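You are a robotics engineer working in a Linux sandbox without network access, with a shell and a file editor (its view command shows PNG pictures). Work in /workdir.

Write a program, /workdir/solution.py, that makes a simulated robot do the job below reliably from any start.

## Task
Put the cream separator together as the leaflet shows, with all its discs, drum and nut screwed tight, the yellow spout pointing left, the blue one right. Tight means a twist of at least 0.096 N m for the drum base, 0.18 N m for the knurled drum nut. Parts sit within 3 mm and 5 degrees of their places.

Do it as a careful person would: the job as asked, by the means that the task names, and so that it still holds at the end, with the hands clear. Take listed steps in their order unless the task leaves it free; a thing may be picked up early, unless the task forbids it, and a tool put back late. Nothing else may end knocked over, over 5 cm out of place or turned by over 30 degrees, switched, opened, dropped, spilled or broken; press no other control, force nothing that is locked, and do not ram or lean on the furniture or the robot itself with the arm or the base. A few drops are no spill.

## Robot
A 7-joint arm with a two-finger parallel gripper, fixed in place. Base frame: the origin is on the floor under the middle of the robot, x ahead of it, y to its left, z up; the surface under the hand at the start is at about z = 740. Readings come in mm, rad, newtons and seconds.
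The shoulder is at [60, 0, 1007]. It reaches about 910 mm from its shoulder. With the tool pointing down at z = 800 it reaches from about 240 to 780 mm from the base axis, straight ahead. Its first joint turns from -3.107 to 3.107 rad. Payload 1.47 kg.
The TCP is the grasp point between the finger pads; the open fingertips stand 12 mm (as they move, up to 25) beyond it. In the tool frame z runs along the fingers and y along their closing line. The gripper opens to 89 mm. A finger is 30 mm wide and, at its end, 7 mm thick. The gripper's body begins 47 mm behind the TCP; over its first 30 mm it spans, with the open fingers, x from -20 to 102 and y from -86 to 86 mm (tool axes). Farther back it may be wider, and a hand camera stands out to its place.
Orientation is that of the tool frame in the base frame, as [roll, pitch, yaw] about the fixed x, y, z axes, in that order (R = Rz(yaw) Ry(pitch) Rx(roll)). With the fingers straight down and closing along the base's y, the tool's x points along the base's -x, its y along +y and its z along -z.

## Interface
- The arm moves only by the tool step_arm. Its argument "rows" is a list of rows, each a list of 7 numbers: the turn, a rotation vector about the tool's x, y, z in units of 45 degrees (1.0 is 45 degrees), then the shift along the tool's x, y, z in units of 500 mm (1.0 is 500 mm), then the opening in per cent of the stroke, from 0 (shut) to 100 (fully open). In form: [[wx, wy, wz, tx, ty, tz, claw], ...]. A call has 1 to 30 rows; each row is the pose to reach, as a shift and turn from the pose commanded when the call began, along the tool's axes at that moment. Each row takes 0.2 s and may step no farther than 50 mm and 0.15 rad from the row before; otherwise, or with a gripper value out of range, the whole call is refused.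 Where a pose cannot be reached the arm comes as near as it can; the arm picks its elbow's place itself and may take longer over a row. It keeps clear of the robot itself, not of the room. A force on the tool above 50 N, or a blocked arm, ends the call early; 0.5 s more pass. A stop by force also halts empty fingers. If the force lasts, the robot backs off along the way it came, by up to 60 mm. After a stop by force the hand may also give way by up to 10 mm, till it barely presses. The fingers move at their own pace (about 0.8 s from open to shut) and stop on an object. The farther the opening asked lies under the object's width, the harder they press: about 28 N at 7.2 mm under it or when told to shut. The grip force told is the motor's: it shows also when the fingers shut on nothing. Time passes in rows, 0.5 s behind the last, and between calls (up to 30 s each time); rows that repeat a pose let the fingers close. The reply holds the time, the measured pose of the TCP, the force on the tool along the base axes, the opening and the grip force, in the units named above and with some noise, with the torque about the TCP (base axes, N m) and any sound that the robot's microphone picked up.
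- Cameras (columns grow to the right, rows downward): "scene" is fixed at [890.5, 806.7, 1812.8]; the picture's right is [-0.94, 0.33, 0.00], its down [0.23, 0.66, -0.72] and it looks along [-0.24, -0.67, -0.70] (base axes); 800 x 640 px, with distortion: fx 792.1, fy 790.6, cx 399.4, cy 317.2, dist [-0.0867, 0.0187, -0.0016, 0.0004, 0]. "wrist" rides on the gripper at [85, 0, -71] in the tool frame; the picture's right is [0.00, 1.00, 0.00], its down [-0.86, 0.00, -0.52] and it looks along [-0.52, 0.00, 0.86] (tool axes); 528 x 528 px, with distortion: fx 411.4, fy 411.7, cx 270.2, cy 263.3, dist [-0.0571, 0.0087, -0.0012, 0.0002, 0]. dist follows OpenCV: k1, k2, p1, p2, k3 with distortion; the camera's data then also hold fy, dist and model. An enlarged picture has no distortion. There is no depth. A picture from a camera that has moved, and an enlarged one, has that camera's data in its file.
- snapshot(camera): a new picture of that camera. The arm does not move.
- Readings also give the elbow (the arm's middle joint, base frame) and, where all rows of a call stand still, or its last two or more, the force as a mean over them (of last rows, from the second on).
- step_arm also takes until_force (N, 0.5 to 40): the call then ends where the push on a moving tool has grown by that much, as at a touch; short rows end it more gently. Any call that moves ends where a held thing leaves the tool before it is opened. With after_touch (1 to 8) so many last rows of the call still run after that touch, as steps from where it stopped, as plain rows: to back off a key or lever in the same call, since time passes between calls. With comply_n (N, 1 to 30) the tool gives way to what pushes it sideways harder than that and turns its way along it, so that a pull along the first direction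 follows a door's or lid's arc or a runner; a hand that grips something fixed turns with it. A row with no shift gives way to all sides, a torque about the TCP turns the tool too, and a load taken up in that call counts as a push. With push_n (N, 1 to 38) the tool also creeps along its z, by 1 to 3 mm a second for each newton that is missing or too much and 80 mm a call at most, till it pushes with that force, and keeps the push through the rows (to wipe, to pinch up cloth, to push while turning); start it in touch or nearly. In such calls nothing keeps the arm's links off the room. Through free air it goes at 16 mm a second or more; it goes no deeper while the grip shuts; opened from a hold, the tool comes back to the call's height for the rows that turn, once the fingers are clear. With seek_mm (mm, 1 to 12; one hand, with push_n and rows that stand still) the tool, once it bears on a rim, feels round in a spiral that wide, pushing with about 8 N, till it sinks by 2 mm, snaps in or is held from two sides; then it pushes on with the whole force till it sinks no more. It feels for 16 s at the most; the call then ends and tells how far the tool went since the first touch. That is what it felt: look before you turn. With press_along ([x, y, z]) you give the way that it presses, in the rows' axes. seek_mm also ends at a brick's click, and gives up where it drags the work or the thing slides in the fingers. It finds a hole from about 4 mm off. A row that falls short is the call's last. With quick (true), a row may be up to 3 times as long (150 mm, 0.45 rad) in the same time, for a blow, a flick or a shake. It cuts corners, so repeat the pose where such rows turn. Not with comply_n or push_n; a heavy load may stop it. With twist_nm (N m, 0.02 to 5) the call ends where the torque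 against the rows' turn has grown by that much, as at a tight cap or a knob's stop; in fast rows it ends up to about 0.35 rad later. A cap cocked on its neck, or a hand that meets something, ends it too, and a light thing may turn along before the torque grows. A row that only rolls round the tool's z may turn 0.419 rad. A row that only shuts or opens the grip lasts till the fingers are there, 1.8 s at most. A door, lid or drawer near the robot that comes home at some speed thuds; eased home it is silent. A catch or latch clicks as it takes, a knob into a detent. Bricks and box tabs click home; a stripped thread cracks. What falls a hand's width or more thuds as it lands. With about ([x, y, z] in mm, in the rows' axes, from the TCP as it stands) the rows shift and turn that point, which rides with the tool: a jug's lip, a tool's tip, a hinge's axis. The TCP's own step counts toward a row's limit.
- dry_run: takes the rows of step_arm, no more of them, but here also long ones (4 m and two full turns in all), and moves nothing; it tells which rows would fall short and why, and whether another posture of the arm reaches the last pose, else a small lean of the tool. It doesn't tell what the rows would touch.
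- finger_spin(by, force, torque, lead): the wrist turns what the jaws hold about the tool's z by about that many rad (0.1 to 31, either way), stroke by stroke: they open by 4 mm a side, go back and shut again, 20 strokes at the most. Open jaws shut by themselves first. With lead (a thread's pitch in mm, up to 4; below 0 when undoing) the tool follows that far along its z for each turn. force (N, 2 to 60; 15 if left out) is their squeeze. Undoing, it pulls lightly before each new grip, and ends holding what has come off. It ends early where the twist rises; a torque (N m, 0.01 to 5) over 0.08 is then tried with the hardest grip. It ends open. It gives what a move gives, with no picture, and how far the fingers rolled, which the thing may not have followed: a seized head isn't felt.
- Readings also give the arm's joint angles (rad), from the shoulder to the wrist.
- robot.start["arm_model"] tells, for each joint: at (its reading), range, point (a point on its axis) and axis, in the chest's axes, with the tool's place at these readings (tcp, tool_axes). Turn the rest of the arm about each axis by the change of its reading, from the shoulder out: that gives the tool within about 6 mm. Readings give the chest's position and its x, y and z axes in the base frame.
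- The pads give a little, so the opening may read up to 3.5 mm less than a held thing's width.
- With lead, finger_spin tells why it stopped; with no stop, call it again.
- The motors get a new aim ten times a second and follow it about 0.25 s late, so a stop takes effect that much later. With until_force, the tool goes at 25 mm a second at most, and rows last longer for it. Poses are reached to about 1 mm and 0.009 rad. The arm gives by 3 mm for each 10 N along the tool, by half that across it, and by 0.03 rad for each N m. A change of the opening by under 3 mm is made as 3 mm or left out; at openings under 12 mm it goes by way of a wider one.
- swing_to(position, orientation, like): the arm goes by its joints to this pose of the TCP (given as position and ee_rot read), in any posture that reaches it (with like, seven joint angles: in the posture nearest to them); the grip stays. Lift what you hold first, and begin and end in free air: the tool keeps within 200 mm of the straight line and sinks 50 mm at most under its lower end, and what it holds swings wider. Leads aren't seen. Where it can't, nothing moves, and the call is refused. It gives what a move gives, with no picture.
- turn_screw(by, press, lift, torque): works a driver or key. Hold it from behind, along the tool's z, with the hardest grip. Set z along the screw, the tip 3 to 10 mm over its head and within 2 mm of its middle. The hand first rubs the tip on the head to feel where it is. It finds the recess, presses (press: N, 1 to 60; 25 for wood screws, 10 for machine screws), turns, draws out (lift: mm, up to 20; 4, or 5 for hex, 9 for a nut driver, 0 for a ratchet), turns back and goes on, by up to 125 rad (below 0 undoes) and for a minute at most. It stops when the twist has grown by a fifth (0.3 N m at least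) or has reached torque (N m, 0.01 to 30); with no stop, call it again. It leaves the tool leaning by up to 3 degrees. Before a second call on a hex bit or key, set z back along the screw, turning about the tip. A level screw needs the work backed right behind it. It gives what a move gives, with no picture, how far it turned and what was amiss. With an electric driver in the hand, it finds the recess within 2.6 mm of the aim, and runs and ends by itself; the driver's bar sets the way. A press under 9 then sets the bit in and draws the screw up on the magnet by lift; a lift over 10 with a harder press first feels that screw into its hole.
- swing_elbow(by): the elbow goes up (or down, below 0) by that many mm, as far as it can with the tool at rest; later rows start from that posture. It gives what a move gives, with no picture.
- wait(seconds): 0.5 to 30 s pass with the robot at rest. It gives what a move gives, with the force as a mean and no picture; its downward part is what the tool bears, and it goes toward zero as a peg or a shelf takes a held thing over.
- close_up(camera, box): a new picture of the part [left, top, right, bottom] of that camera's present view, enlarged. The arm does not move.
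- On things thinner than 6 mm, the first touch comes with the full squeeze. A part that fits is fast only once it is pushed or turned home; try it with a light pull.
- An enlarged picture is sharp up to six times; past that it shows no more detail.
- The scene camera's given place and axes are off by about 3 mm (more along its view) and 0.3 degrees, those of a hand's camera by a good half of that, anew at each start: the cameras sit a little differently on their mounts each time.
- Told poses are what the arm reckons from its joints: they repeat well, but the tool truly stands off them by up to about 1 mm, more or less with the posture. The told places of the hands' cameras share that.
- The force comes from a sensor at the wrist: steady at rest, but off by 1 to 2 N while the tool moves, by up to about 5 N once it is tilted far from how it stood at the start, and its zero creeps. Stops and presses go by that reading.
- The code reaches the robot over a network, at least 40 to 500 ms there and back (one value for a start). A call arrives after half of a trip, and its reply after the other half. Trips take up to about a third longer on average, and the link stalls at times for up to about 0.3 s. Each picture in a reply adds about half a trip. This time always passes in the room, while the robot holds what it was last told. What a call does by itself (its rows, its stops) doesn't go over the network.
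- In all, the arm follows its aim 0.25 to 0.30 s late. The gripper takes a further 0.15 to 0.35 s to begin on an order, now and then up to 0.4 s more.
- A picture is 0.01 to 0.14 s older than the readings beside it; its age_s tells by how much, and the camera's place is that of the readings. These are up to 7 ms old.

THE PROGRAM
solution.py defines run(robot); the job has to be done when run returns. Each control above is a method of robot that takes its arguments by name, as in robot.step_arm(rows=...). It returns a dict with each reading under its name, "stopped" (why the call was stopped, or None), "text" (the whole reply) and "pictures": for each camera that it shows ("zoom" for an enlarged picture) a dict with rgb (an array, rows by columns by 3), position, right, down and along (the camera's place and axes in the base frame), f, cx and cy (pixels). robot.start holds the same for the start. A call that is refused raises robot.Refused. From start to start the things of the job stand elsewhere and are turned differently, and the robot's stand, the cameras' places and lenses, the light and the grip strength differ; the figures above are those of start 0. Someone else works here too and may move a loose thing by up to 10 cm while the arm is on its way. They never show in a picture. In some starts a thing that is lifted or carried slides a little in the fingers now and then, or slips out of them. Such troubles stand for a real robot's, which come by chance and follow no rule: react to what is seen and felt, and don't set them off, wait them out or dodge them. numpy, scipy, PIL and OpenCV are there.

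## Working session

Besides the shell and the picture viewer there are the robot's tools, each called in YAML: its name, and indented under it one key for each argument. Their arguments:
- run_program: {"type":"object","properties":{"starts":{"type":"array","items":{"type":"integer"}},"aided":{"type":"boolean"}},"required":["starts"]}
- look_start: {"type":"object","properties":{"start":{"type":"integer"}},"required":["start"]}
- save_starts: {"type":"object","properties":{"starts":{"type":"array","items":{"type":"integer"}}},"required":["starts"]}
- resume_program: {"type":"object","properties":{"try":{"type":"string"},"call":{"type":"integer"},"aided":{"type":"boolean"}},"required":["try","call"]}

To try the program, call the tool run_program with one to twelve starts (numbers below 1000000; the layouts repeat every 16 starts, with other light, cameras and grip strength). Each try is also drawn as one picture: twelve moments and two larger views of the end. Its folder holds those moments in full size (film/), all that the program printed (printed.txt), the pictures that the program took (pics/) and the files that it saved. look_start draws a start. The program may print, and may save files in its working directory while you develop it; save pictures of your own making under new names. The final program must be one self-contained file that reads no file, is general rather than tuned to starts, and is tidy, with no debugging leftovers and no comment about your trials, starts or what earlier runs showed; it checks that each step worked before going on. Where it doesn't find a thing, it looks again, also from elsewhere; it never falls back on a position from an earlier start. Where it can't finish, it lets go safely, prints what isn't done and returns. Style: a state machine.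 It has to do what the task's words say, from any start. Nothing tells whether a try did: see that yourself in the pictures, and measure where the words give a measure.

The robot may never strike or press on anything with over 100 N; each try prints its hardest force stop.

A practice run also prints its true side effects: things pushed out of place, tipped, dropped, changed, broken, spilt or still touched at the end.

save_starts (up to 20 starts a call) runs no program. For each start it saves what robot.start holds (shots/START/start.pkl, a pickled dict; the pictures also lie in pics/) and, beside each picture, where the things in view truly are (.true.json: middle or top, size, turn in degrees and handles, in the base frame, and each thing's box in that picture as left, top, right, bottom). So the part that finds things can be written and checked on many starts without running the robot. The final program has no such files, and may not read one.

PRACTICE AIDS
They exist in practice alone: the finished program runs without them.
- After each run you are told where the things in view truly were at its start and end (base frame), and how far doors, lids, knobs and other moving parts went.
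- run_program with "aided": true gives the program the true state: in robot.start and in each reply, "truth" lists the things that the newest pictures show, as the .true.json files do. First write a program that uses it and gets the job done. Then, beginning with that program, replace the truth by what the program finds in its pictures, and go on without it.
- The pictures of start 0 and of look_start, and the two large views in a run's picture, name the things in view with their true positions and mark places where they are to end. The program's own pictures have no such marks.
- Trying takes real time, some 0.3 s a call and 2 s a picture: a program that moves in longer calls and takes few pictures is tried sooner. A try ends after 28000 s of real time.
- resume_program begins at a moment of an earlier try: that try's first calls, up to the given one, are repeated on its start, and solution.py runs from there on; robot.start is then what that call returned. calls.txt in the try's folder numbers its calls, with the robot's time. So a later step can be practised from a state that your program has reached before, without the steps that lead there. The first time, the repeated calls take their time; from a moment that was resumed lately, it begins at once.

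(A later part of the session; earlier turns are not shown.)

```bash
cd /workdir && sed -n 1,520p src/d_job.py
```

```text
# ---------------------------------------------------------------- the leaflet

SLANT = math.pi / 4
DISC_PITCH = 4.15


class Grip:
    """How the fingers take a part.

    height: of the lowest fingertip over the part's underside.
    width, opening: the gap when holding, and on the way in and out.
    radius, roll: where a wall is pinched off the axis, and how far it leans out.
    tilts: how far the hand may lean.
    lying: where along its axis the part is taken when it lies on its side.
    """

    def __init__(self, height, width, opening, radius=0.0, roll=0.0,
                 tilts=(0, 0.25, 0.5, SLANT), lying=None):
        self.height, self.width, self.opening = height, width, opening
        self.radius, self.roll, self.tilts, self.lying = radius, roll, tilts, lying
        self.inside = opening < width
        self.reach = finger_reach(width)

    def standing_holds(self, shape):
        """Tool poses in the frame of a standing part, each with its cost."""
        for yaw, tilt, side in itertools.product(np.radians(np.arange(0, 360, 15)), self.tilts,
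                                                 (1, -1) if self.radius else (1,)):
            out = side * downward(yaw)[:, 1]
            if shape.keyed and out[0] > 0.8:
                continue
            turn = rot(np.cross(UP, out) * self.roll) @ downward(yaw, tilt)
            along = FINGER_HALF_WIDTH * tilt / SLANT
            height = self.height + (FINGER_HALF_WIDTH - along) * math.sin(tilt)
            yield 2.5 * tilt, pose(turn, self.radius * out + height * UP
                                   - turn @ [-along, 0, self.reach])

    def lying_holds(self, place):
        """Tool poses in the frame of a lying part, leaning toward its top and to a side."""
        middle, yaw = apply(place, self.lying * UP), heading(place[:3, 2])
        for tilt, roll in itertools.product((SLANT, 0.6, 0.4, 0.2, 0), (0, 0.14, -0.14, 0.28, -0.28)):
            aside = rot(roll * place[:3, 2])
            low = (FINGER_HALF_WIDTH * math.sin(tilt)
                   + (self.opening / 2 + 7) * abs(math.tan(roll)))
            tip = middle + (TABLE + 3 + low - middle[2]) * aside[:, 2]
            for turn in (aside @ downward(yaw + math.pi, tilt), aside @ downward(yaw, -tilt)):
                yield (6 * (SLANT - tilt) + 8 * abs(roll),
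                       inverse(place) @ pose(turn, tip - self.reach * turn[:, 2]))


class Step:
    """A part's turn in the leaflet.  Heights are those of its underside over the table.

    seat: its height when in place.
    entered: the height under which it has found its way in.
    push: the force with which it is set on.
    yaw: where its pipe points, from straight behind the housing.
    torque: the twist that screws it tight.
    slides: whether it has to slide the last of its way alone.
    play: how far off the axis it may sit, if that has to be checked from above.
    """

    def __init__(self, shape, grip, seat, entered, push=7.0, yaw=None, torque=None,
                 slides=False, play=None):
        self.shape, self.grip, self.seat, self.entered = shape, grip, seat, entered
        self.push, self.yaw, self.torque, self.slides, self.play = push, yaw, torque, slides, play


STEPS = [
    Step(BASE, Grip(72, 16.2, 36, lying=58), 90, 99, push=5, torque=0.14),
    Step(RING, Grip(-1.5, 4.5, 14, radius=35.2, tilts=(SLANT,)), 98, 111, push=3,
         slides=True, play=1.4),
    Step(CONE, Grip(38, 22.2, 42, lying=45), 104.7, 187, push=10),
    *(Step(DISC, Grip(20.2, 13, 0, tilts=(SLANT,)), 109 + DISC_PITCH * count, 174, push=2.5,
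           slides=True) for count in range(7)),
    Step(BRASS, Grip(25, 28.9, 48), 138, 144),
    Step(COVER, Grip(63.5, 40.6, 60), 102, 115),
    Step(NUT, Grip(2.5, 32.6, 50), 178.2, 193, push=5, torque=0.26),
    Step(BLUE, Grip(35, 5, 14, radius=64), 105.3, 108.5, yaw=-math.pi / 2),
    Step(YELLOW, Grip(24, 5, 16, radius=64), 146.6, 150, yaw=math.pi / 2),
    Step(CHAMBER, Grip(38, 74.8, STROKE), 181, 184.5),
    Step(FLOAT, Grip(14, 13.2, 24), 198.7, 203, push=3, play=2.0),
    Step(BOWL, Grip(82, 6, 24, radius=95.3, roll=0.166), 227.9, 231.5),
    Step(TAP, Grip(103.1, 22, 42, lying=106.5), 233.9, 252, push=8),
]

# Camera radius and azimuths for looking over the whole table.
SURVEYS = [(440, np.radians([-75, -45, -15, 15, 45, 75])),
           (330, np.radians([-90, -60, -30, 0, 30, 60, 90])),
           (520, np.radians([-82, -60, -37, -15, 7, 30, 52, 75]))]

# Swivel, tilt and sideways offset of the views that calibrate the camera.
CALIBRATION = [(2.2, 0.2, -40), (1.3, SLANT, 40), (0.7, 0.3, 0), (0.0, -0.1, 0),
               (-0.7, 0.3, 0), (-1.3, SLANT, -40), (-2.2, 0.2, 40)]

# Shifts by which a part that rests on a rim is tried again.
FEELS = [np.zeros(3)] + [radius * level(radius + 1.26 * 2 * count)
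                         for radius in (1.2, 2.4) for count in range(5)]

MAX_SETBACKS = 8


def cheapest(options, count, limit=math.inf):
    """The best few of some (cost, thing) options that cost less than a limit."""
    options = sorted(options, key=lambda option: option[0])
    return [thing for cost, thing in options[:count] if cost < limit]


# ---------------------------------------------------------------- the job

class Job:
    """The state machine.  Each state is a method that returns the next one."""

    def __init__(self, robot):
        self.arm = Arm(robot)
        self.steps = list(STEPS)
        self.stack, self.loose = [], []
        self.overview = []
        self.backdrop = None
        self.place = None
        self.hold = None
        self.held = False
        self.failed_grips, self.setbacks, self.presses = [], 0, 0

    def run(self):
        state = self.survey
        while state:
            try:
                state = state()
            except (Setback, self.arm.robot.Refused) as reason:
                print(f"{self.step.shape.name}: {reason}")
                self.setbacks += 1
                state = None if state == self.give_up else self.recover
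            if self.setbacks > MAX_SETBACKS:
                state, self.setbacks = self.give_up, 0

    # ------------------------------------------------------------ what is known

    @property
    def step(self):
        return self.steps[0] if self.steps else STEPS[-1]

    @property
    def housing(self):
        return self.stack[0][1]

    @property
    def others(self):
        return self.stack + self.loose

    @property
    def stack_top(self):
        return max((place[2, 3] + shape.top for shape, place in self.stack), default=TABLE)

    @property
    def viewing_distance(self):
        return max(190, 2.4 * self.step.shape.radius + 60) + self.step.shape.top / 2

    def seat(self, yaw=0.0):
        """Where the present part belongs; yaw turns a part that may point any way."""
        step = self.step
        return self.housing @ pose(rot((step.yaw or yaw) * UP), step.seat * UP)

    def room(self, *things):
        return Room(self.arm.linkage, [*self.others, *things], self.backdrop)

    def carried(self, hold=None):
        """Points on the hand, and on the present part if the hand has it."""
        if hold is None:
            return tool_points(self.arm.opening)
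        return np.vstack([tool_points(self.step.grip.width),
                          apply(inverse(hold), self.step.shape.hull)])

    def bare(self, points):
        """The share of some spots of the table that were seen uncovered."""
        points = points * [1, 1, 0] + TABLE * UP
        seen = [(view, view.project(points)) for view in self.overview]
        return np.any([(view.sample(view.colours["table"], pixels[None])[0] > 0.4)
                       & view.inside(pixels) for view, pixels in seen], 0).mean()

    def take_stock(self, views):
        """Forgets the loose parts that some views miss, and finds those not yet known."""
        for thing in list(self.loose):
            rest = [other for other in self.others if other is not thing]
            near = [view for view in views if view.outline(*thing, rest)[3] > 0.7]
            if near and refine(near, *thing, looseness(*thing), rest).support < 0.4:
                self.loose = [other for other in self.loose if other is not thing]
        shapes = [step.shape for step in self.steps]
        for finder, sought in ((standing_fits, shapes),
                               (lying_fits, [shape for shape in shapes if shape.rolls]),
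                               (propped_fits, shapes[:1])):
            missing = Counter(sought) - Counter(shape for shape, _ in self.loose)
            self.loose += detect(views, missing, self.housing[2, 3], self.others, finder)
        depths = [apply(inverse(self.housing) @ place, shape.hull)[:, 0].max()
                  for shape, place in self.others]
        if self.backdrop is not None:
            depths.append((inverse(self.housing) @ self.backdrop)[0, 3])
        self.backdrop = self.housing @ pose(None, [max(200, *depths), 0, 0])

    # ------------------------------------------------------------ getting about

    def travel(self, goal, *things):
        """Goes to a pose by the first clear way that the arm can follow."""
        carried = self.carried(self.hold if self.held else None)
        for legs in self.room(*things).routes(self.arm.aim, goal, carried, not self.held):
            if self.arm.reaches(legs):
                return self.arm.follow(legs, 36.0 if self.held else 42.0)
        raise Setback("there is no clear way")

    def viewpoint(self, turn, point, distance):
        """A tool pose from which a point shows clear of the fingers."""
        sight = self.arm.mount[:3, 3] + distance * np.array([-0.36, 0, 0.933])
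        return pose(turn, point - turn @ sight)

    def lookout(self, radius, way, height=620.0):
        """A tool pose with the camera high over the table, looking down."""
        turn, height = downward(way, 0.68), max(TABLE + height, self.stack_top + 190)
        return pose(turn, around(radius, way, height) - turn @ self.arm.mount[:3, 3])

    def look_round(self, radius, ways):
        self.arm.opening = STROKE
        views = []
        for way in ways[::-1] if azimuth(self.arm.tool[:3, 3]) > 0 else ways:
            self.travel(self.lookout(radius, way))
            views.append(self.arm.look())
        return views

    def unwind(self, way):
        """Brings the arm to a plain posture, high over the table near an azimuth."""
        arm = self.arm
        if self.stack:
            try:
                self.travel(self.lookout(460, azimuth(arm.tool[:3, 3])))
            except Setback:
                arm.rise(TABLE + 450 - arm.tool[2, 3], 42.0)
        if not any(arm.swing(self.lookout(460, way + aside))
                   for aside in (0, 0.3, -0.3, 0.7, -0.7, 1.2, -1.2)):
            raise Setback("the arm cannot swing round")

    def back_off(self):
        """Opens the fingers and draws them straight up."""
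        self.held = False
        self.arm.grip(self.step.grip.opening)
        self.arm.rise(45)

    # ------------------------------------------------------------ planning

    def hover(self, tool):
        """A pose from which to view the part before a grasp, as far off as the arm reaches."""
        middle = apply(self.place, self.step.shape.top / 2 * UP)
        near, far = self.over(tool), self.viewpoint(tool[:3, :3], middle, self.viewing_distance)
        poses = (between(near, far, share) for share in np.arange(1, 0, -0.1))
        return next((hover for hover in poses if headroom(hover) > 15), near)

    def over(self, tool):
        """The tool straight above a grasp, its fingertips just over the part."""
        top = apply(self.place, self.step.shape.hull)[:, 2].max()
        return raised(tool, top + 12 - apply(tool, self.carried())[:, 2].min())

    def seatable(self, hold):
        """Whether the part can go onto the stack as it is held."""
        return lean(hold) > math.pi - (0.15 if self.step.torque else 1.05)

    def seats(self, room, hold):
        """The part's poses on the stack that suit the arm, the best first."""
        yaws = [0.0] if self.step.yaw else np.radians(np.arange(0, 360, 15))
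        swivel = bearing(self.place @ hold)[3]
        return cheapest(((room.strain(seat @ hold, HAND_POINTS)
                          + 0.2 * abs(bearing(seat @ hold)[3] - swivel), seat)
                         for seat in map(self.seat, yaws)), 10)

    def stands(self, room, hold):
        """Poses on free spots of the table, first those that are upright."""
        shape, way = self.step.shape, azimuth(self.housing[:3, 3])
        spots = [around(radius, way + off, self.housing[2, 3])
                 for radius in range(320, 680, 35) for off in np.arange(-1.2, 1.21, 0.08)]
        patch = grid(shape.radius + 12, 8)
        spots = [spot for spot in spots
                 if room.lift(spot + patch, 9) <= 0 and self.bare(spot + patch) > 0.95]
        spots.sort(key=lambda spot: norm(spot - self.place[:3, 3]))
        tipping = unit(np.cross(hold[:3, 2], -UP))
        carried = tool_points(self.step.grip.opening)
        for askew in (0.0, 0.25, 0.5):
            places = [pose(rot(yaw * UP) @ rot(askew * tipping),
                           spot + shape.radius * math.sin(askew) * UP)
                      for spot in spots[:36:3] for yaw in np.radians(np.arange(0, 360, 30))]
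            yield from cheapest(((room.strain(place @ hold, carried)
                                  + apart(place, self.place) / 300, place)
                                 for place in places), 8, 6.0)

    def destination(self, room, start, hold, places):
        """The first of some places to which the part can be carried, or None."""
        for place in places(room, hold):
            if any(room.routes(start, raised(place @ hold, 30), self.carried(hold), False)):
                return place
        return None

    def grasp_cost(self, room, hold, carried):
        step, tool = self.step, self.place @ hold
        cost = room.strain(tool, carried)
        if cost == math.inf:
            return cost
        points = apply(tool, carried)
        low = points[points[:, 2] < TABLE + 11]
        if len(low):
            cost += 5 * (1 - self.bare(low)) + (low[:, 2].min() < TABLE)
        if not self.seatable(hold):
            cost += 10
        elif step.yaw:
            cost += room.strain(self.seat() @ hold, HAND_POINTS)
        return cost + 3 * sum(norm(rotvec(turn.T @ tool[:3, :3])) < 0.5
                              for turn in self.failed_grips)

    def plan(self):
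        """The best hold on the present part with which the arm can go all the way."""
        shape, grip = self.step.shape, self.step.grip
        room, full = self.room(), self.room((shape, self.place))
        carried = self.carried()
        holds = grip.standing_holds(shape) if lean(self.place) < 1 else grip.lying_holds(self.place)
        options = [(cost + self.grasp_cost(room, hold, carried), hold) for cost, hold in holds]
        for hold in cheapest(options, 40):
            tool = self.place @ hold
            hover, over = self.hover(tool), self.over(tool)
            ways = itertools.product(full.routes(self.arm.aim, hover, carried),
                                     itertools.islice(full.routes(hover, over, carried), 1))
            if not any(self.arm.reaches([*to, *down, [over, tool]]) for to, down in ways):
                continue
            places = self.seats if self.seatable(hold) else self.stands
            if self.destination(room, raised(tool, 30), hold, places) is not None:
                return hold
        raise Setback("the hand finds no room to take it")

    # ------------------------------------------------------------ measuring

    def sight(self, reach):
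        """Measures the present part where it rests, or sees that it is still there if
        the fingers hide much of it."""
        shape, view = self.step.shape, self.arm.look()
        loose = looseness(shape, self.place)
        fit = refine([view], shape, self.place, loose, self.others)
        if fit.shown < 0.6:
            if fit.shown > 0.15 and fit.support < 0.3:
                raise Setback("it is no longer where it was seen")
            return
        fit = locate(view, shape, self.place, grid(reach, 1.0), loose, self.others)
        if fit.support < 0.72 and lean(self.place) < 1:
            fit = prop_up(view, fit, self.others)
        if fit.support < 0.4 or view.colour_match(shape, fit.place, self.others) < 0.3:
            raise Setback("it is no longer where it was seen")
        self.place = fit.place

    def sight_held(self, view):
        """Measures the part in the fingers; tells whether it can go onto the stack so."""
        shape, grip = self.step.shape, self.step.grip
        if abs(self.arm.gap - grip.width) > 3.5:
            self.held = False
            raise Setback("it is not in the fingers")
        expected = view.tool @ inverse(self.hold)
        yaw = 0.03 if shape.keyed else 0.0
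        fit = refine([view], shape, expected, spread(1.0, 0.7, 0.015, yaw))
        if fit.support < 0.7:
            pad, axis = apply(view.tool, [0, 0, grip.reach - 8]), view.tool[:3, 1]
            most = 0.3 if self.seatable(self.hold) else 1.9
            swung = [turned(expected, swing * axis, pad) for swing in np.arange(-most, most, 0.05)]
            slid = spun(view, shape, swung, grid(5, 1.0, np.arange(-10, 3, 1.5)), ())
            slid = refine([view], shape, slid, spread(3, 3, 0.1, 3 * yaw))
            if slid.support > max(0.55, fit.support + 0.08):
                fit = slid
        if fit.support > 0.45:
            self.hold = inverse(fit.place) @ view.tool
        elif grip.inside:
            self.held = False
            raise Setback("it does not show on the fingers")
        return self.seatable(self.hold) and (fit.support > 0.45 or self.setbacks > 2)

    def stack_shift(self, view, place):
        """How far from its known place the stack shows in a view, past the present part."""
        index = max(k for k, (shape, _) in enumerate(self.stack) if shape.radius > 60)
        shape, known = self.stack[index]
        fit = refine([view], shape.body, known, spread(0.8, 0.4, 0),
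                     [(self.step.shape, place), *self.stack[index + 1:]])
        return (fit.place[:3, 3] - known[:3, 3]) * fit.good

    def check_poses(self):
        """Tool poses that show the present part on the stack from several sides."""
        shape, seat = self.step.shape, self.seat()
        way, room = azimuth(seat[:3, 3]), self.room((shape, seat))
        middle = apply(seat, max(shape.top / 2, self.stack_top - 55 - seat[2, 3]) * UP)
        best_tilt, options = 0.35 if self.step.play else -0.35, []
        for swivel, tilt in itertools.product(np.arange(-2.1, 2.2, 0.7), (-0.35, 0, 0.35, 0.7)):
            tool = self.viewpoint(downward(way + swivel, tilt), middle, self.viewing_distance)
            end_on = abs(level(way + swivel) @ seat[:3, 0]) if shape.pipe else 0
            options.append((room.strain(tool, tool_points(STROKE)) + 4 * abs(tilt - best_tilt)
                            + 2 * end_on
                            + 0.4 * abs(swivel - bearing(self.arm.tool)[3]), tool))
        poses = []
        for tool in cheapest(options, 20, 7.5):
            if all(differ(tool, other, math.inf, 1.0) for other in poses):
                poses.append(tool)
        return poses[:3]

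    def count_discs(self, view, seat):
        """How many more discs than known lie on the stack, by the height of the top one."""
        under = [thing for thing in self.stack if thing[0] is not DISC]
        fit = locate(view, DISC, seat, grid(0, 1, np.arange(-9, 28, 0.5)),
                     spread(0.3, 0.4, 0.004), under)
        count = round((fit.place[2, 3] - seat[2, 3]) / DISC_PITCH) + 1
        away = (sum(step.shape is DISC for step in self.steps)
                - sum(shape is DISC for shape, _ in self.loose))
        return count if fit.support > 0.6 and 0 < count <= away else 0

    def sight_seated(self, view):
        """What a view shows on the stack: how many of the coming steps are done, and
        else the pose of the present part if it sits amiss."""
        step, shape = self.step, self.step.shape
        shift = self.stack_shift(view, self.seat())
        seat = shifted(self.seat(), shift)
        if shape is DISC:
            return self.count_discs(view, seat), None
        start = aim_pipe(view, shape, seat, self.stack) if shape.pipe else seat
        if start is None:
            return 0, None
        seated = locate(view, shape, start, grid(1.5, 0.5),
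                        spread(0.6, 0.4, 0.006, 0.05 * shape.keyed), self.stack)
        heights = [1.0] if step.play else np.arange(3, self.stack_top - seat[2, 3] + 4, 1.0)
        amiss = locate(view, shape, start, grid(7, 1.0, heights),
                       spread(3, 3, 0.15, 0.1 * shape.keyed), self.stack)
        best = seated
        if amiss.support > seated.support + 0.12 and differ(amiss.place, seated.place, 2.5, 0.07):
            best = amiss
        if best.support < 0.6 or view.colour_match(*best.thing, self.stack) < 0.45:
            return 0, None
        if (best is seated and apart(seated.place, seat) < (step.play or 2.6)
                and not differ(seated.place, seat, math.inf, 0.06)):
            return 1, None
        return 0, shifted(best.place, -shift)

    # ------------------------------------------------------------ the states

    def survey(self):
        """Looks over the table and finds the housing."""
        self.unwind(azimuth(self.arm.tool[:3, 3]))
        for radius, ways in SURVEYS:
            self.overview = self.look_round(radius, ways)
            for _, place in detect(self.overview, {HOUSING: 1}, TABLE, []):
                way = azimuth(place[:3, 3])
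                yaw = way + wrap(4 * (heading(place[:3, 0]) - way)) / 4
                self.stack = [(HOUSING, pose(rot(yaw * UP), place[:3, 3]))]
                return self.calibrate
        print("The housing is not to be found.")
        return self.give_up

    def calibrate(self):
        """Measures the housing and the camera's error on its mount."""
        arm, way = self.arm, azimuth(self.housing[:3, 3])
        arm.correction = pose()
        if arm.wound_up:
            self.unwind(way)
        rim, fits = apply(self.housing, HOUSING.top * UP), []
        for swivel, tilt, aside in CALIBRATION:
            turn = downward(way + swivel, tilt)
            tool = self.viewpoint(turn, rim + aside * turn[:, 1] - 35 * turn[:, 0], 240)
            if self.room().strain(tool, self.carried()) < 4:
                self.travel(tool)
                fits.append(locate(arm.look(), HOUSING, self.housing, grid(9, 1.0),
                                   spread(3, 2, 0.004, 0.05)))
        fits = [fit for fit in fits if fit.good]
        if len(fits) < 4:
            self.stack = []
            raise Setback("the housing is not where it was seen")
        arm.opening = 0.0
        touch = pose(downward(way), rim - 64.5 * level(way) + finger_reach(0) * UP)
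        self.travel(raised(touch, 12))
        arm.settle(raised(touch, 5))
        if not arm.lower(touch[2, 3] - 6, 3.0, stride=1.0):
            raise Setback("the fingers missed the housing's rim")
        height = arm.tool[2, 3] - finger_reach(0)
        arm.rise(40)
        arm.correction, housing = calibrate(fits, height)
        self.stack = [(HOUSING, housing)]
        for view in self.overview:
            view.camera = view.told @ arm.correction
        self.take_stock(self.overview)
        return self.choose

    def choose(self):
        """Picks the next part of the leaflet."""
        self.place = None
        if not self.steps:
            return self.finish
        options = [thing for thing in self.loose if thing[0] is self.step.shape]
        if not options:
            return self.search
        if self.arm.wound_up:
            self.unwind(azimuth(self.housing[:3, 3]))
        options.sort(key=lambda option: apart(option[1], self.housing))
        thing = options[self.setbacks % len(options)]
        self.loose = [other for other in self.loose if other is not thing]
        self.place = thing[1]
        return self.approach

    def search(self):
        """Looks for the present part: first where it was lost, then all over the table."""
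        def found():
            return any(shape is self.step.shape for shape, _ in self.loose)

        if self.place is not None:
            self.arm.opening = STROKE
            radius, way = bearing(self.place)[:2]
            self.travel(self.lookout(np.clip(radius - 30, 330, 600), way, 450))
            self.take_stock([self.arm.look()])
        for radius, ways in SURVEYS:
            if not found():
                self.overview = self.look_round(radius, ways)
                self.take_stock(self.overview)
        if not found():
            self.place = self.seat()
            raise Setback("it is not on the table")
        return self.choose
```

```bash
cd /workdir && sed -n 520,720p src/d_job.py
```

```text
        return self.choose

    def approach(self):
        """Plans a hold and looks at the part from above it."""
        self.arm.opening = self.step.grip.opening
        self.hold, planned = self.plan(), self.place
        self.travel(self.hover(planned @ self.hold), (self.step.shape, planned))
        self.sight(14)
        if apart(self.place, planned) > 6 or abs(lean(self.place) - lean(planned)) > 0.15:
            self.hold = self.plan()
        return self.take

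    def take(self):
        """Sets the fingers about the part, grips it and lifts it a little."""
        arm, grip = self.arm, self.step.grip
        self.travel(self.over(self.place @ self.hold), (self.step.shape, self.place))
        self.sight(4)
        tool = self.place @ self.hold
        arm.settle(self.over(tool))
        arm.lower(tool[2, 3], 3.5, stride=4.0)
        if arm.tool[2, 3] > tool[2, 3] + 3.5:
            self.failed_grips.append(tool[:3, :3])
            raise Setback("the fingers met something on the way down")
        aimed = self.place
        self.sight(3)
        if apart(self.place, aimed) > 2.5:
            raise Setback("it has shifted")
        arm.grip(grip.width if grip.inside else 0.0)
        if abs(arm.gap - grip.width) > 3.5:
            self.failed_grips.append(tool[:3, :3])
            raise Setback("the fingers did not get hold of it")
        self.hold, self.held = inverse(aimed) @ arm.tool, True
        if not grip.inside:
            self.hold[:3, 3] -= self.hold[:3, 1] * (inverse(tool) @ arm.tool)[1, 3]
        arm.rise(30, 10.0)
        return self.weigh_up

    def weigh_up(self):
        """Sees how the part sits in the fingers, and so where it can go."""
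        return self.put_on if self.sight_held(self.arm.look()) else self.set_down

    def set_down(self):
        """Stands the part on a free spot, to take it afresh."""
        arm, shape = self.arm, self.step.shape
        place = self.destination(self.room(), arm.aim, self.hold, self.stands)
        if place is None:
            raise Setback("there is no room to stand it")
        self.travel(raised(place @ self.hold, 35))
        self.sight_held(arm.look())
        lowest = apply(arm.tool @ inverse(self.hold), shape.hull)[:, 2].min()
        if not arm.lower(arm.tool[2, 3] - lowest + TABLE - 10, 3.5, stride=3.0):
            raise Setback("it did not reach the table")
        foot = (arm.tool @ inverse(self.hold))[:3, 3]
        self.back_off()
        self.place = pose(None, [*foot[:2], self.housing[2, 3]])
        self.setbacks += 1
        return self.search

    def put_on(self):
        """Carries the part over the stack, lines it up and lowers it into place."""
        arm, step = self.arm, self.step
        seat = self.destination(self.room(), arm.aim, self.hold, self.seats)
        if seat is None:
            return self.set_down
        above = self.stack_top + 12 - seat[2, 3]
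        self.travel(raised(seat @ self.hold, above))
        view = arm.look()
        if not self.sight_held(view):
            return self.set_down
        shift = self.stack_shift(view, view.tool @ inverse(self.hold))
        self.place = shifted(seat, shift * [1, 1, 0])
        tool = self.place @ self.hold
        entered = tool[2, 3] + step.entered - step.seat
        arm.settle(raised(tool, above))
        if arm.tool[2, 3] > entered + 14 and arm.lower(entered + 9, step.push):
            raise Setback("something is in its way")
        for shift in FEELS:
            arm.settle(shifted(tool, shift + (entered + 8 - tool[2, 3]) * UP))
            arm.lower(max(tool[2, 3] - 3, entered - 12), step.push, stride=2.0)
            if arm.tool[2, 3] < entered:
                break
        else:
            raise Setback("it does not go in")
        if step.torque:
            return self.screw
        if arm.tool[2, 3] > tool[2, 3] + 2 and not step.slides:
            arm.lower(tool[2, 3] - 3, step.push, stride=4.0, comply_n=2.0)
        self.back_off()
        return self.check

    def screw(self):
        """Turns the part down its thread till it is tight."""
        arm, step, grip = self.arm, self.step, self.step.grip
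        self.held = False
        arm.grip(grip.width + 10)
        if differ(arm.tool, pose(arm.tool[:3, :3], self.place[:3, 3]), grip.height + 50, math.inf):
            self.travel(pose(downward(azimuth(self.place[:3, 3])),
                             self.place[:3, 3] + (grip.height + grip.reach) * UP))
        for _ in range(6):
            arm.settle(pose(downward(heading(arm.tool[:3, 0])),
                            [*self.place[:2, 3], arm.tool[2, 3]]))
            if arm.spin(by=31.0, force=20.0, torque=step.torque, lead=1.5):
                self.back_off()
                return self.check
            if arm.gap < grip.width:
                break
        raise Setback("it does not screw tight")

    def check(self):
        """Looks whether the part sits in its place, and picks a remedy if it does not."""
        shape, amiss = self.step.shape, None
        self.arm.opening, self.place = STROKE, self.seat()
        for tool in self.check_poses():
            self.travel(tool, (shape, self.place))
            done, seen = self.sight_seated(self.arm.look())
            for _ in range(done):
                self.stack.append((shape, self.seat()))
                self.steps.pop(0)
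            if done:
                self.failed_grips, self.setbacks, self.presses = [], 0, 0
                return self.choose
            if seen is not None:
                amiss, confirmed = seen, amiss is not None
                if confirmed:
                    break
        print(f"{shape.name}: it does not sit in its place")
        self.setbacks += 1
        if shape is DISC and self.presses < 2:
            return self.press
        if amiss is None or shape is DISC:
            self.presses = 0
            return self.search
        self.place = amiss
        return self.nudge if shape is RING else self.screw if self.step.torque else self.approach

    def press(self):
        """Levels a disc that hangs askew on the cone's top, so that it slides down."""
        arm = self.arm
        arm.opening = 36.0
        yaw = azimuth(self.housing[:3, 3]) + self.presses * math.pi / 2
        self.presses += 1
        tool = pose(downward(yaw), [*self.housing[:2, 3], self.stack_top + 8 + finger_reach(36)])
        self.travel(tool)
        arm.lower(tool[2, 3] - 50, 4.0, stride=3.0)
        arm.move(tool, 20.0)
        return self.check

    def nudge(self):
        """Pushes in the side of the ring that juts out, so that the other drops off the boss."""
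        arm, seat, room = self.arm, self.seat(), self.room()
        arm.opening = 0.0
        out = level(heading(self.place[:3, 3] - seat[:3, 3]))
        stroke = apart(self.place, seat) + 8
        start = seat[:3, 3] + (RING.radius + stroke) * out + UP
        options = []
        for yaw, tilt in itertools.product(np.arange(-0.9, 1, 0.3), (SLANT, -SLANT)):
            turn = downward(heading(-tilt * out) + yaw, tilt)
            corner = [-math.copysign(FINGER_HALF_WIDTH, tilt), 0, finger_reach(0)]
            tool = pose(turn, start - turn @ corner)
            options.append((room.strain(raised(tool, 4), tool_points(0)) + 2 * abs(yaw), tool))
        for tool in cheapest(options, 1):
            self.travel(raised(tool, 20))
            if not arm.lower(tool[2, 3], 3.0):
                arm.step([shifted(tool, -stroke * share * out) for share in np.linspace(0.1, 1, 10)],
                         until_force=3.0)
                arm.move(tool)
            arm.rise(45)
        return self.check

    def recover(self):
        """Gets clear after a setback, and takes the step up again."""
        arm = self.arm
        if len(self.stack) < 1:
            return self.survey
        if self.backdrop is None:
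            return self.calibrate
        if self.held:
            arm.rise(15)
            return self.weigh_up
        self.back_off()
        on_stack = self.place is not None and apart(self.place, self.housing) < 30
        return self.check if on_stack else self.search

    def give_up(self):
        """Lets go safely and tells what is left."""
        print("Not done:", ", ".join(step.shape.name for step in self.steps))
        if self.held:
            self.arm.lower(self.arm.tool[2, 3] - 145, 3.0)
        self.back_off()

    def finish(self):
        self.arm.opening = STROKE
        self.travel(self.lookout(400, azimuth(self.housing[:3, 3])))
        print("The separator is put together.")


def run(robot):
    Job(robot).run()
```

```bash
cd /workdir && cat src/b_vision.py
```

```text
# ---------------------------------------------------------------- pictures

def ramp(values, zero, one):
    return np.clip((values - zero) / (one - zero), 0, 1)


def camera_pose(picture):
    axes = np.c_[picture["right"], picture["down"], picture["along"]]
    return pose(Rotation.from_matrix(axes).as_matrix(), picture["position"])


class View:
    """A picture of the hand camera, with the tool's pose and opening."""

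    def __init__(self, picture, tool, mount, correction, gap):
        self.tool = tool
        self.told = tool @ mount
        self.camera = self.told @ correction
        self.fingers = finger_boxes(gap) + np.array([-1.0, 1.0])[:, None]
        self.focal = np.array([picture["f"], picture.get("fy", picture["f"])])
        self.centre = np.array([picture["cx"], picture["cy"]])
        self.lens = np.array(picture.get("dist", np.zeros(5)), float)
        self.image = cv2.GaussianBlur(picture["rgb"].astype(np.float32), (0, 0), 0.7)
        self.size = np.array(self.image.shape[1::-1])
        self.colours = self._colours()
        self.edges = self._edges()

    def _colours(self):
        logs = np.log(self.image + 10)
        warm, sunny = logs[..., 0] - logs[..., 1], logs[..., 1] - logs[..., 2]
        value = self.image.max(2)
        green = ramp(warm, -0.10, -0.17) * ramp(sunny, 0.08, 0.15) * ramp(sunny, 0.55, 0.45)
        usual = max(85, np.median(value[green > 0.5])) if (green > 0.5).mean() > 0.02 else 110
        dark = ramp(value / usual, 0.55, 0.35)
        plain = ramp(np.abs(warm + 0.03), 0.26, 0.12) * ramp(np.abs(sunny - 0.07), 0.26, 0.14)
        return {"table": green * ramp(value / usual, 0.25, 0.45),
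                "dark": dark * ramp(np.abs(sunny - 0.1), 0.45, 0.3),
                "steel": plain * (1 - dark),
                "bright": plain * ramp(value / usual, 1.0, 1.3),
                "red": ramp(warm, 0.25, 0.45) * ramp(sunny, 0.5, 0.35),
                "gold": ramp(sunny, 0.36, 0.5) * ramp(warm, -0.15, -0.05),
                "blue": ramp(sunny, -0.05, -0.2),
                "other": 1 - green * ramp(value / usual, 0.25, 0.45)}

    def _edges(self):
        """Edge strength times the cosine and sine of twice its direction."""
        logs = np.log(self.image + 30)
        dx = cv2.Sobel(logs, cv2.CV_32F, 1, 0) / 8
        dy = cv2.Sobel(logs, cv2.CV_32F, 0, 1) / 8
        double = np.dstack([(dx * dx - dy * dy).sum(2), (2 * dx * dy).sum(2)])
        power = np.linalg.norm(double, axis=2, keepdims=True)
        return cv2.GaussianBlur(double / (power + 0.06 ** 2), (0, 0), 0.8)

    @property
    def eye(self):
        return self.camera[:3, 3]

    def project(self, points):
        seen = apply(inverse(self.camera), points)
        flat = np.clip(seen[..., :2] / np.maximum(seen[..., 2:], 1.0), -1.5, 1.5)
        x, y = flat[..., 0], flat[..., 1]
        k1, k2, p1, p2, k3 = self.lens
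        square = x * x + y * y
        scale = 1 + square * (k1 + square * (k2 + square * k3))
        bent = np.stack([x * scale + 2 * p1 * x * y + p2 * (square + 2 * x * x),
                         y * scale + p1 * (square + 2 * y * y) + 2 * p2 * x * y], -1)
        return bent * self.focal + self.centre

    def inside(self, pixels, border=3):
        return ((pixels > border) & (pixels < self.size - 1 - border)).all(-1)

    def sample(self, image, pixels):
        """An image's values at a two-dimensional array of pixels."""
        return cv2.remap(image, pixels.astype(np.float32), None, cv2.INTER_LINEAR,
                         borderMode=cv2.BORDER_REPLICATE)

    def open_area(self):
        """The pixels that the fingers leave free."""
        area = np.ones(self.size[::-1], np.float32)
        for low, high in self.fingers:
            corners = apply(self.tool, list(itertools.product(*zip(low, high))))
            cv2.fillConvexPoly(area, cv2.convexHull(self.project(corners).astype(np.int32)), 0)
        return cv2.erode(area, np.ones((9, 9)), borderValue=0)

    def shows(self, points, things):
        """Which points are in the picture, hidden neither by the fingers nor by things."""
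        shown = self.inside(self.project(points))
        to_tool = inverse(self.tool)
        local = apply(to_tool, points)
        rays = apply(to_tool, self.eye) - local
        for low, high in self.fingers:
            enter, leave = ray_spans(local, rays, low, high)
            shown &= (enter > leave) | (leave < 0)
        for shape, place in things:
            for solid in shape.solids:
                to_solid = inverse(place @ solid.place)
                shown[shown] = ~solid.hides(apply(to_solid, points[shown]),
                                            apply(to_solid, self.eye))
        return shown

    def outline(self, shape, place, others):
        """The visible outline: points, their pixels, the normals in the picture,
        and the share of the outline that nothing else hides."""
        spacing = max(2.0, 4.0 * norm(place[:3, 3] - self.eye) / self.focal[0])
        points, tangents = [], []
        for solid in shape.solids:
            frame = place @ solid.place
            local, along = solid.outline(apply(inverse(frame), self.eye), spacing)
            points.append(apply(frame, local))
            tangents.append(along @ frame[:3, :3].T)
        for start, end in (apply(place, line) for line in shape.lines):
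            points.append(np.linspace(start, end, 20))
            tangents.append(np.tile(unit(end - start), (20, 1)))
        points, tangents = np.vstack(points), np.vstack(tangents)
        own = np.ones(len(points), bool)
        for solid in shape.solids:
            to_solid = inverse(place @ solid.place)
            own &= ~solid.hides(apply(to_solid, points), apply(to_solid, self.eye))
        points, tangents = points[own], tangents[own]
        shown = self.shows(points, others)
        points, tangents = points[shown], tangents[shown]
        pixels = self.project(points)
        along = unit(self.project(points + 0.2 * tangents) - pixels)
        return points, pixels, along[:, ::-1] * [1, -1], shown.mean()

    def edge_offsets(self, pixels, normals, window):
        """How far along each normal the likeliest edge lies, and its strength (0 to 1)."""
        steps = np.arange(-window - 1, window + 1.01, 0.5)
        line = pixels[:, None] + steps[:, None] * normals[:, None]
        side = (normals[:, ::-1] * [1, -1])[:, None]
        values = sum(self.sample(self.image, line + k * side) for k in (-1, 0, 1)) / 3
        slope = np.linalg.norm(values[:, 2:] - values[:, :-2], axis=2)
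        before, here, after = slope[:, :-2], slope[:, 1:-1], slope[:, 2:]
        contrast = here / (values[:, 2:-2].mean(2) + 30)
        strength = contrast ** 2 / (contrast ** 2 + 0.06 ** 2)
        strength *= (here >= before) & (here > after)
        best = np.argmax(strength * np.exp(-0.8 * (steps[2:-2] / window) ** 2), 1)
        pick = np.arange(len(best)), best
        bend = np.minimum(before[pick] - 2 * here[pick] + after[pick], -1e-6)
        between = np.clip(0.5 * (before[pick] - after[pick]) / bend, -1, 1)
        return steps[2:-2][best] + 0.5 * between, strength[pick]

    def colour_match(self, shape, place, others):
        """The share of the visible surface that has the part's colour."""
        solid = shape.solids[0]
        points, normals = solid.surface(max(3.0, solid.radius / 6))
        points, normals = apply(place, points + 0.3 * normals), normals @ place[:3, :3].T
        facing = (unit(self.eye - points) * normals).sum(1)
        points, facing = points[facing > 0.2], facing[facing > 0.2]
        shown = self.shows(points, [(shape, place), *others])
        if not shown.any():
            return 0.0
        match = self.sample(self.colours[solid.colour], self.project(points[shown])[None])[0]
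        return float(np.average(match, weights=facing[shown]))


# ---------------------------------------------------------------- fitting outlines

class Fit:
    """A part's pose.  support: the share of its outline that lies on edges;
    shown: the share that was in sight; matches: the edge points that it rests on."""

    def __init__(self, shape, place, support=0.0, shown=0.0, matches=()):
        self.shape, self.place = shape, place
        self.support, self.shown, self.matches = support, shown, matches

    @property
    def thing(self):
        return self.shape, self.place

    @property
    def good(self):
        return self.support > 0.5 and self.shown > 0.15


def slide(view, shape, place, shifts, others=()):
    """The best of the shifted poses by edge direction alone: (score, pose)."""
    points, _, normals, _ = view.outline(shape, place, others)
    if len(points) < 15:
        return 0.0, place
    keep = slice(None, None, len(points) // 150 + 1)
    points, normals = points[keep], normals[keep]
    double = np.c_[normals[:, 0] ** 2 - normals[:, 1] ** 2, 2 * normals[:, 0] * normals[:, 1]]
    pixels = view.project(points + shifts[:, None])
    scores = ((view.sample(view.edges, pixels) * double).sum(2) * view.inside(pixels)).mean(1)
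    return float(scores.max()), shifted(place, shifts[scores.argmax()])


def grid(reach, step, heights=(0,)):
    """Level shifts out to a distance, at each of some heights."""
    ticks = np.arange(-int(reach / step), int(reach / step) + 1) * step
    return np.array([(x, y, z) for x in ticks for y in ticks for z in heights
                     if math.hypot(x, y) <= reach], float)


def refine(views, shape, place, loose, others=()):
    """Fits a part's outline to the edges in some views.  loose tells how far the
    pose may be off: three shifts and three turns, in base axes."""
    total, fit = np.zeros(6), Fit(shape, place)
    for window in (5.0, 4.0, 3.0, 2.0, 2.0):
        normal, pull = np.eye(6), -total / np.maximum(loose, 1e-9)
        hits, shares, matches = [], [], []
        for view in views:
            points, pixels, normals, share = view.outline(shape, place, others)
            if len(points) < 15:
                continue
            offsets, strength = view.edge_offsets(pixels, normals, window)
            slope = np.stack([((view.project(points + 0.1 * axis) - pixels) * normals).sum(1)
                              for axis in np.eye(3)], 1) / 0.1
            rates = np.c_[slope, np.cross(points - place[:3, 3], slope)] * loose
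            weights = strength / (1 + (offsets / (0.35 * window)) ** 2)
            weights *= min(1.0, 40 / len(points)) / 0.5 ** 2
            normal += rates.T @ (rates * weights[:, None])
            pull += rates.T @ (weights * offsets)
            hits.append(strength * ramp(np.abs(offsets), 1.8, 0.9))
            shares.append(share)
            matches.append((view, apply(inverse(place), points),
                            pixels + offsets[:, None] * normals, normals, weights))
        if not hits:
            break
        step = np.linalg.solve(normal, pull) * loose
        total += step
        place = shifted(turned(place, step[3:], place[:3, 3]), step[:3])
        fit = Fit(shape, place, float(np.concatenate(hits).mean()), max(shares), matches)
    return fit


def locate(view, shape, place, shifts, loose, others=()):
    """Looks for a part among shifted poses and fits it there."""
    return refine([view], shape, slide(view, shape, place, shifts, others)[1], loose, others)


def spread(shift, height, tilt, yaw=0.0):
    return np.array([shift, shift, height, tilt, tilt, yaw])


def likely_spots(view, marks, table, count):
    """Where on the table the colours of a view suggest that a part stands."""
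    cell, area = 2.0, view.open_area()
    ticks = np.arange(-1, 1, cell / (0.9 * (view.eye[2] - table) + 60))
    along = view.camera[:3, 2]
    middle = view.eye + along * (table - view.eye[2]) / along[2]
    x, y = np.meshgrid(*(middle[k] + ticks * len(ticks) * cell / 2 for k in (0, 1)))
    score = np.ones(x.shape, np.float32)
    for inner, outer, height, colour in marks:
        pixels = view.project(np.dstack([x, y, 0 * x + table + height]))
        offsets = np.arange(-int(outer / cell) - 1, int(outer / cell) + 2) * cell
        radius = np.hypot(*np.meshgrid(offsets, offsets))
        kernel = (ramp(radius, inner - 1, inner + 1) * ramp(radius, outer + 1, outer - 1))
        kernel = (kernel / kernel.sum()).astype(np.float32)
        seen = view.sample(area, pixels)
        match = cv2.filter2D(view.sample(view.colours[colour], pixels) * seen, -1, kernel)
        score *= np.clip(match / np.maximum(cv2.filter2D(seen, -1, kernel), 0.7), 0.02, 1)
    score **= 1 / len(marks)
    peaks = np.argwhere((score >= cv2.dilate(score, np.ones((15, 15)))) & (score > 0.3))
    peaks = sorted(map(tuple, peaks), key=lambda peak: -score[peak])[:count]
    return [(float(score[peak]), np.array([x[peak], y[peak], table])) for peak in peaks]


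def spun(view, shape, poses, shifts, others):
    """The best of some poses, each with its best shift."""
    return max((slide(view, shape, place, shifts, others) for place in poses),
               key=lambda scored: scored[0])[1]


def aim_pipe(view, shape, place, others):
    """A spout's pose turned to where its pipe shows, or None if it shows nowhere."""
    pipe = shape.pipe
    tracks = apply(pipe.place, [(0, side, along) for side in (0, -17, 17)
                                for along in np.linspace(10, pipe.top - 4, 16)])
    poses = [place @ pose(rot(yaw * UP)) for yaw in np.radians(np.arange(0, 360, 2))]
    points = np.array([apply(spout_pose, tracks) for spout_pose in poses])
    shown = view.shows(points.reshape(-1, 3), [(shape.body, place), *others])
    colour = view.sample(view.colours[pipe.colour], view.project(points))
    spine, left, right = np.split(colour * shown.reshape(colour.shape), 3, axis=1)
    scores = (spine * (1 - np.minimum(left, right))).mean(1)
    best = sum(np.roll(scores, shift) / (3 + abs(shift)) for shift in range(-4, 5)).argmax()
    if scores[best] < 0.4:
        return None
    return spun(view, shape, np.roll(poses, 3 - best, 0)[:7], grid(1.5, 0.5), others)


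def prop_up(view, fit, others):
    """The better of a fit on the table and one with the part propped up on something."""
    shape, place = fit.thing
    poses = [raised(place, 4), raised(place, 8)]
    for tilt, yaw in itertools.product((0.07, 0.15, 0.3), np.radians(np.arange(0, 360, 45))):
        poses.append(turned(place, tilt * level(yaw + math.pi / 2),
                            place[:3, 3] + shape.radius * level(yaw)))
    propped = refine([view], shape, spun(view, shape, poses, grid(9, 1.0), others),
                     spread(3, 2, 0.05, 0.1 * shape.keyed), others)
    return propped if propped.support > max(0.65, fit.support + 0.12) else fit


def looseness(shape, place):
    """How far the pose of a part on the table may be off."""
    if lean(place) > 1:
        return spread(3, 1, 0.02, 0.1)
    return spread(3, *shape.stand[1:], 0.1 if shape.keyed else 0)


def standing_fits(view, shape, table, others, propped=False):
    """Scored fits of a part that stands on the table."""
    for mark, spot in likely_spots(view, shape.marks, table, 10 if shape is DISC else 3):
        if mark < 0.45:
            continue
        place = pose(None, spot + shape.stand[0] * UP)
        place = slide(view, shape.body, place, grid(7 + shape.top / 8, 1.5), others)[1]
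        if shape.pipe:
            place = aim_pipe(view, shape, place, others)
        elif shape.keyed:
            place = spun(view, shape, [place @ pose(rot(yaw * UP))
                                       for yaw in np.radians(np.arange(0, 90, 3))],
                         grid(0, 1), others)
        if place is None:
            continue
        fit = refine([view], shape, place, looseness(shape, place), others)
        if propped:
            fit = prop_up(view, fit, others)
        colour = view.colour_match(shape, fit.place, others)
        if fit.support > 0.5 and fit.shown > 0.45 and colour > 0.4:
            yield fit.support * (mark * colour * fit.shown) ** 0.5, fit


def propped_fits(view, shape, table, others):
    """Scored fits of a part that has come to rest partly on something else."""
    return standing_fits(view, shape, table, others, propped=True)


def lying_fits(view, shape, table, others):
    """Scored fits of a part that lies on its side."""
    spots = [spot for _, spot in likely_spots(
        view, [(0, 16, 20, "other"), (0, 16, 20, shape.solids[0].colour), (60, 80, 0, "table")],
        table, 30)]
    spots = [spot for spot in spots
             if view.shows(spot[None] + 15 * UP, others)[0]
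             and all(norm(spot[:2] - place[:2, 3]) > other.radius + 8 for other, place in others)]
    for spot in spots[:4]:
        place = spun(view, shape, [shape.lying(spot, yaw)
                                   for yaw in np.radians(np.arange(0, 360, 10))],
                     grid(45, 2.5), others)
        fit = refine([view], shape, place, looseness(shape, place), others)
        if fit.support > 0.55 and fit.shown > 0.6:
            yield fit.support * fit.shown ** 0.5, fit


def detect(views, wanted, table, fixed, finder=standing_fits):
    """The parts that some views show on the table.  wanted tells how many of each
    shape there can be; fixed are things whose places are known."""
    scored = [found for view in views for shape in wanted
              for found in finder(view, shape, table, fixed)]
    scored.sort(key=lambda found: -found[0] - 0.3 * (found[1].shape.radius > 60))
    things = []
    for _, fit in scored:
        known = [*fixed, *things]
        if sum(shape is fit.shape for shape, _ in things) >= wanted[fit.shape]:
            continue
        if any(apart(place, fit.place) < 0.8 * (shape.radius + fit.shape.radius)
               for shape, place in known if lean(fit.place) < 1):
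            continue
        if fit.matches[0][0].outline(*fit.thing, known)[3] > 0.4:
            things.append(refine(views, *fit.thing, looseness(*fit.thing), known).thing)
    return things


def calibrate(fits, rim_height):
    """The camera's error on its mount and the housing's pose, from fits of the housing
    in many views and the height at which the fingers touched its rim."""
    first = fits[0].place
    start = pose(rot(heading(first[:3, 0]) * UP),
                 [*first[:2, 3], rim_height - HOUSING.top])
    matches = [match for fit in fits for match in fit.matches]
    loose = np.r_[2, 2, 2, 0.004, 0.004, 0.004, 5, 5, 0.2, 0.05, np.full(3 * len(matches), 0.3)]

    def unpack(scaled):
        values = scaled * loose
        housing = shifted(start @ pose(rot(values[9] * UP)), values[6:9])
        return pose(rot(values[3:6]), values[:3]), housing, values[10:].reshape(-1, 3)

    def errors(scaled):
        correction, housing, sags = unpack(scaled)
        parts = [scaled]
        for (view, points, pixels, normals, weights), sag in zip(matches, sags):
            view.camera = view.told @ correction
            misses = view.project(apply(housing, points) + sag) - pixels
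            parts.append((misses * normals).sum(1) * np.sqrt(weights))
        return np.concatenate(parts)

    return unpack(least_squares(errors, np.zeros(len(loose))).x)[:2]
```

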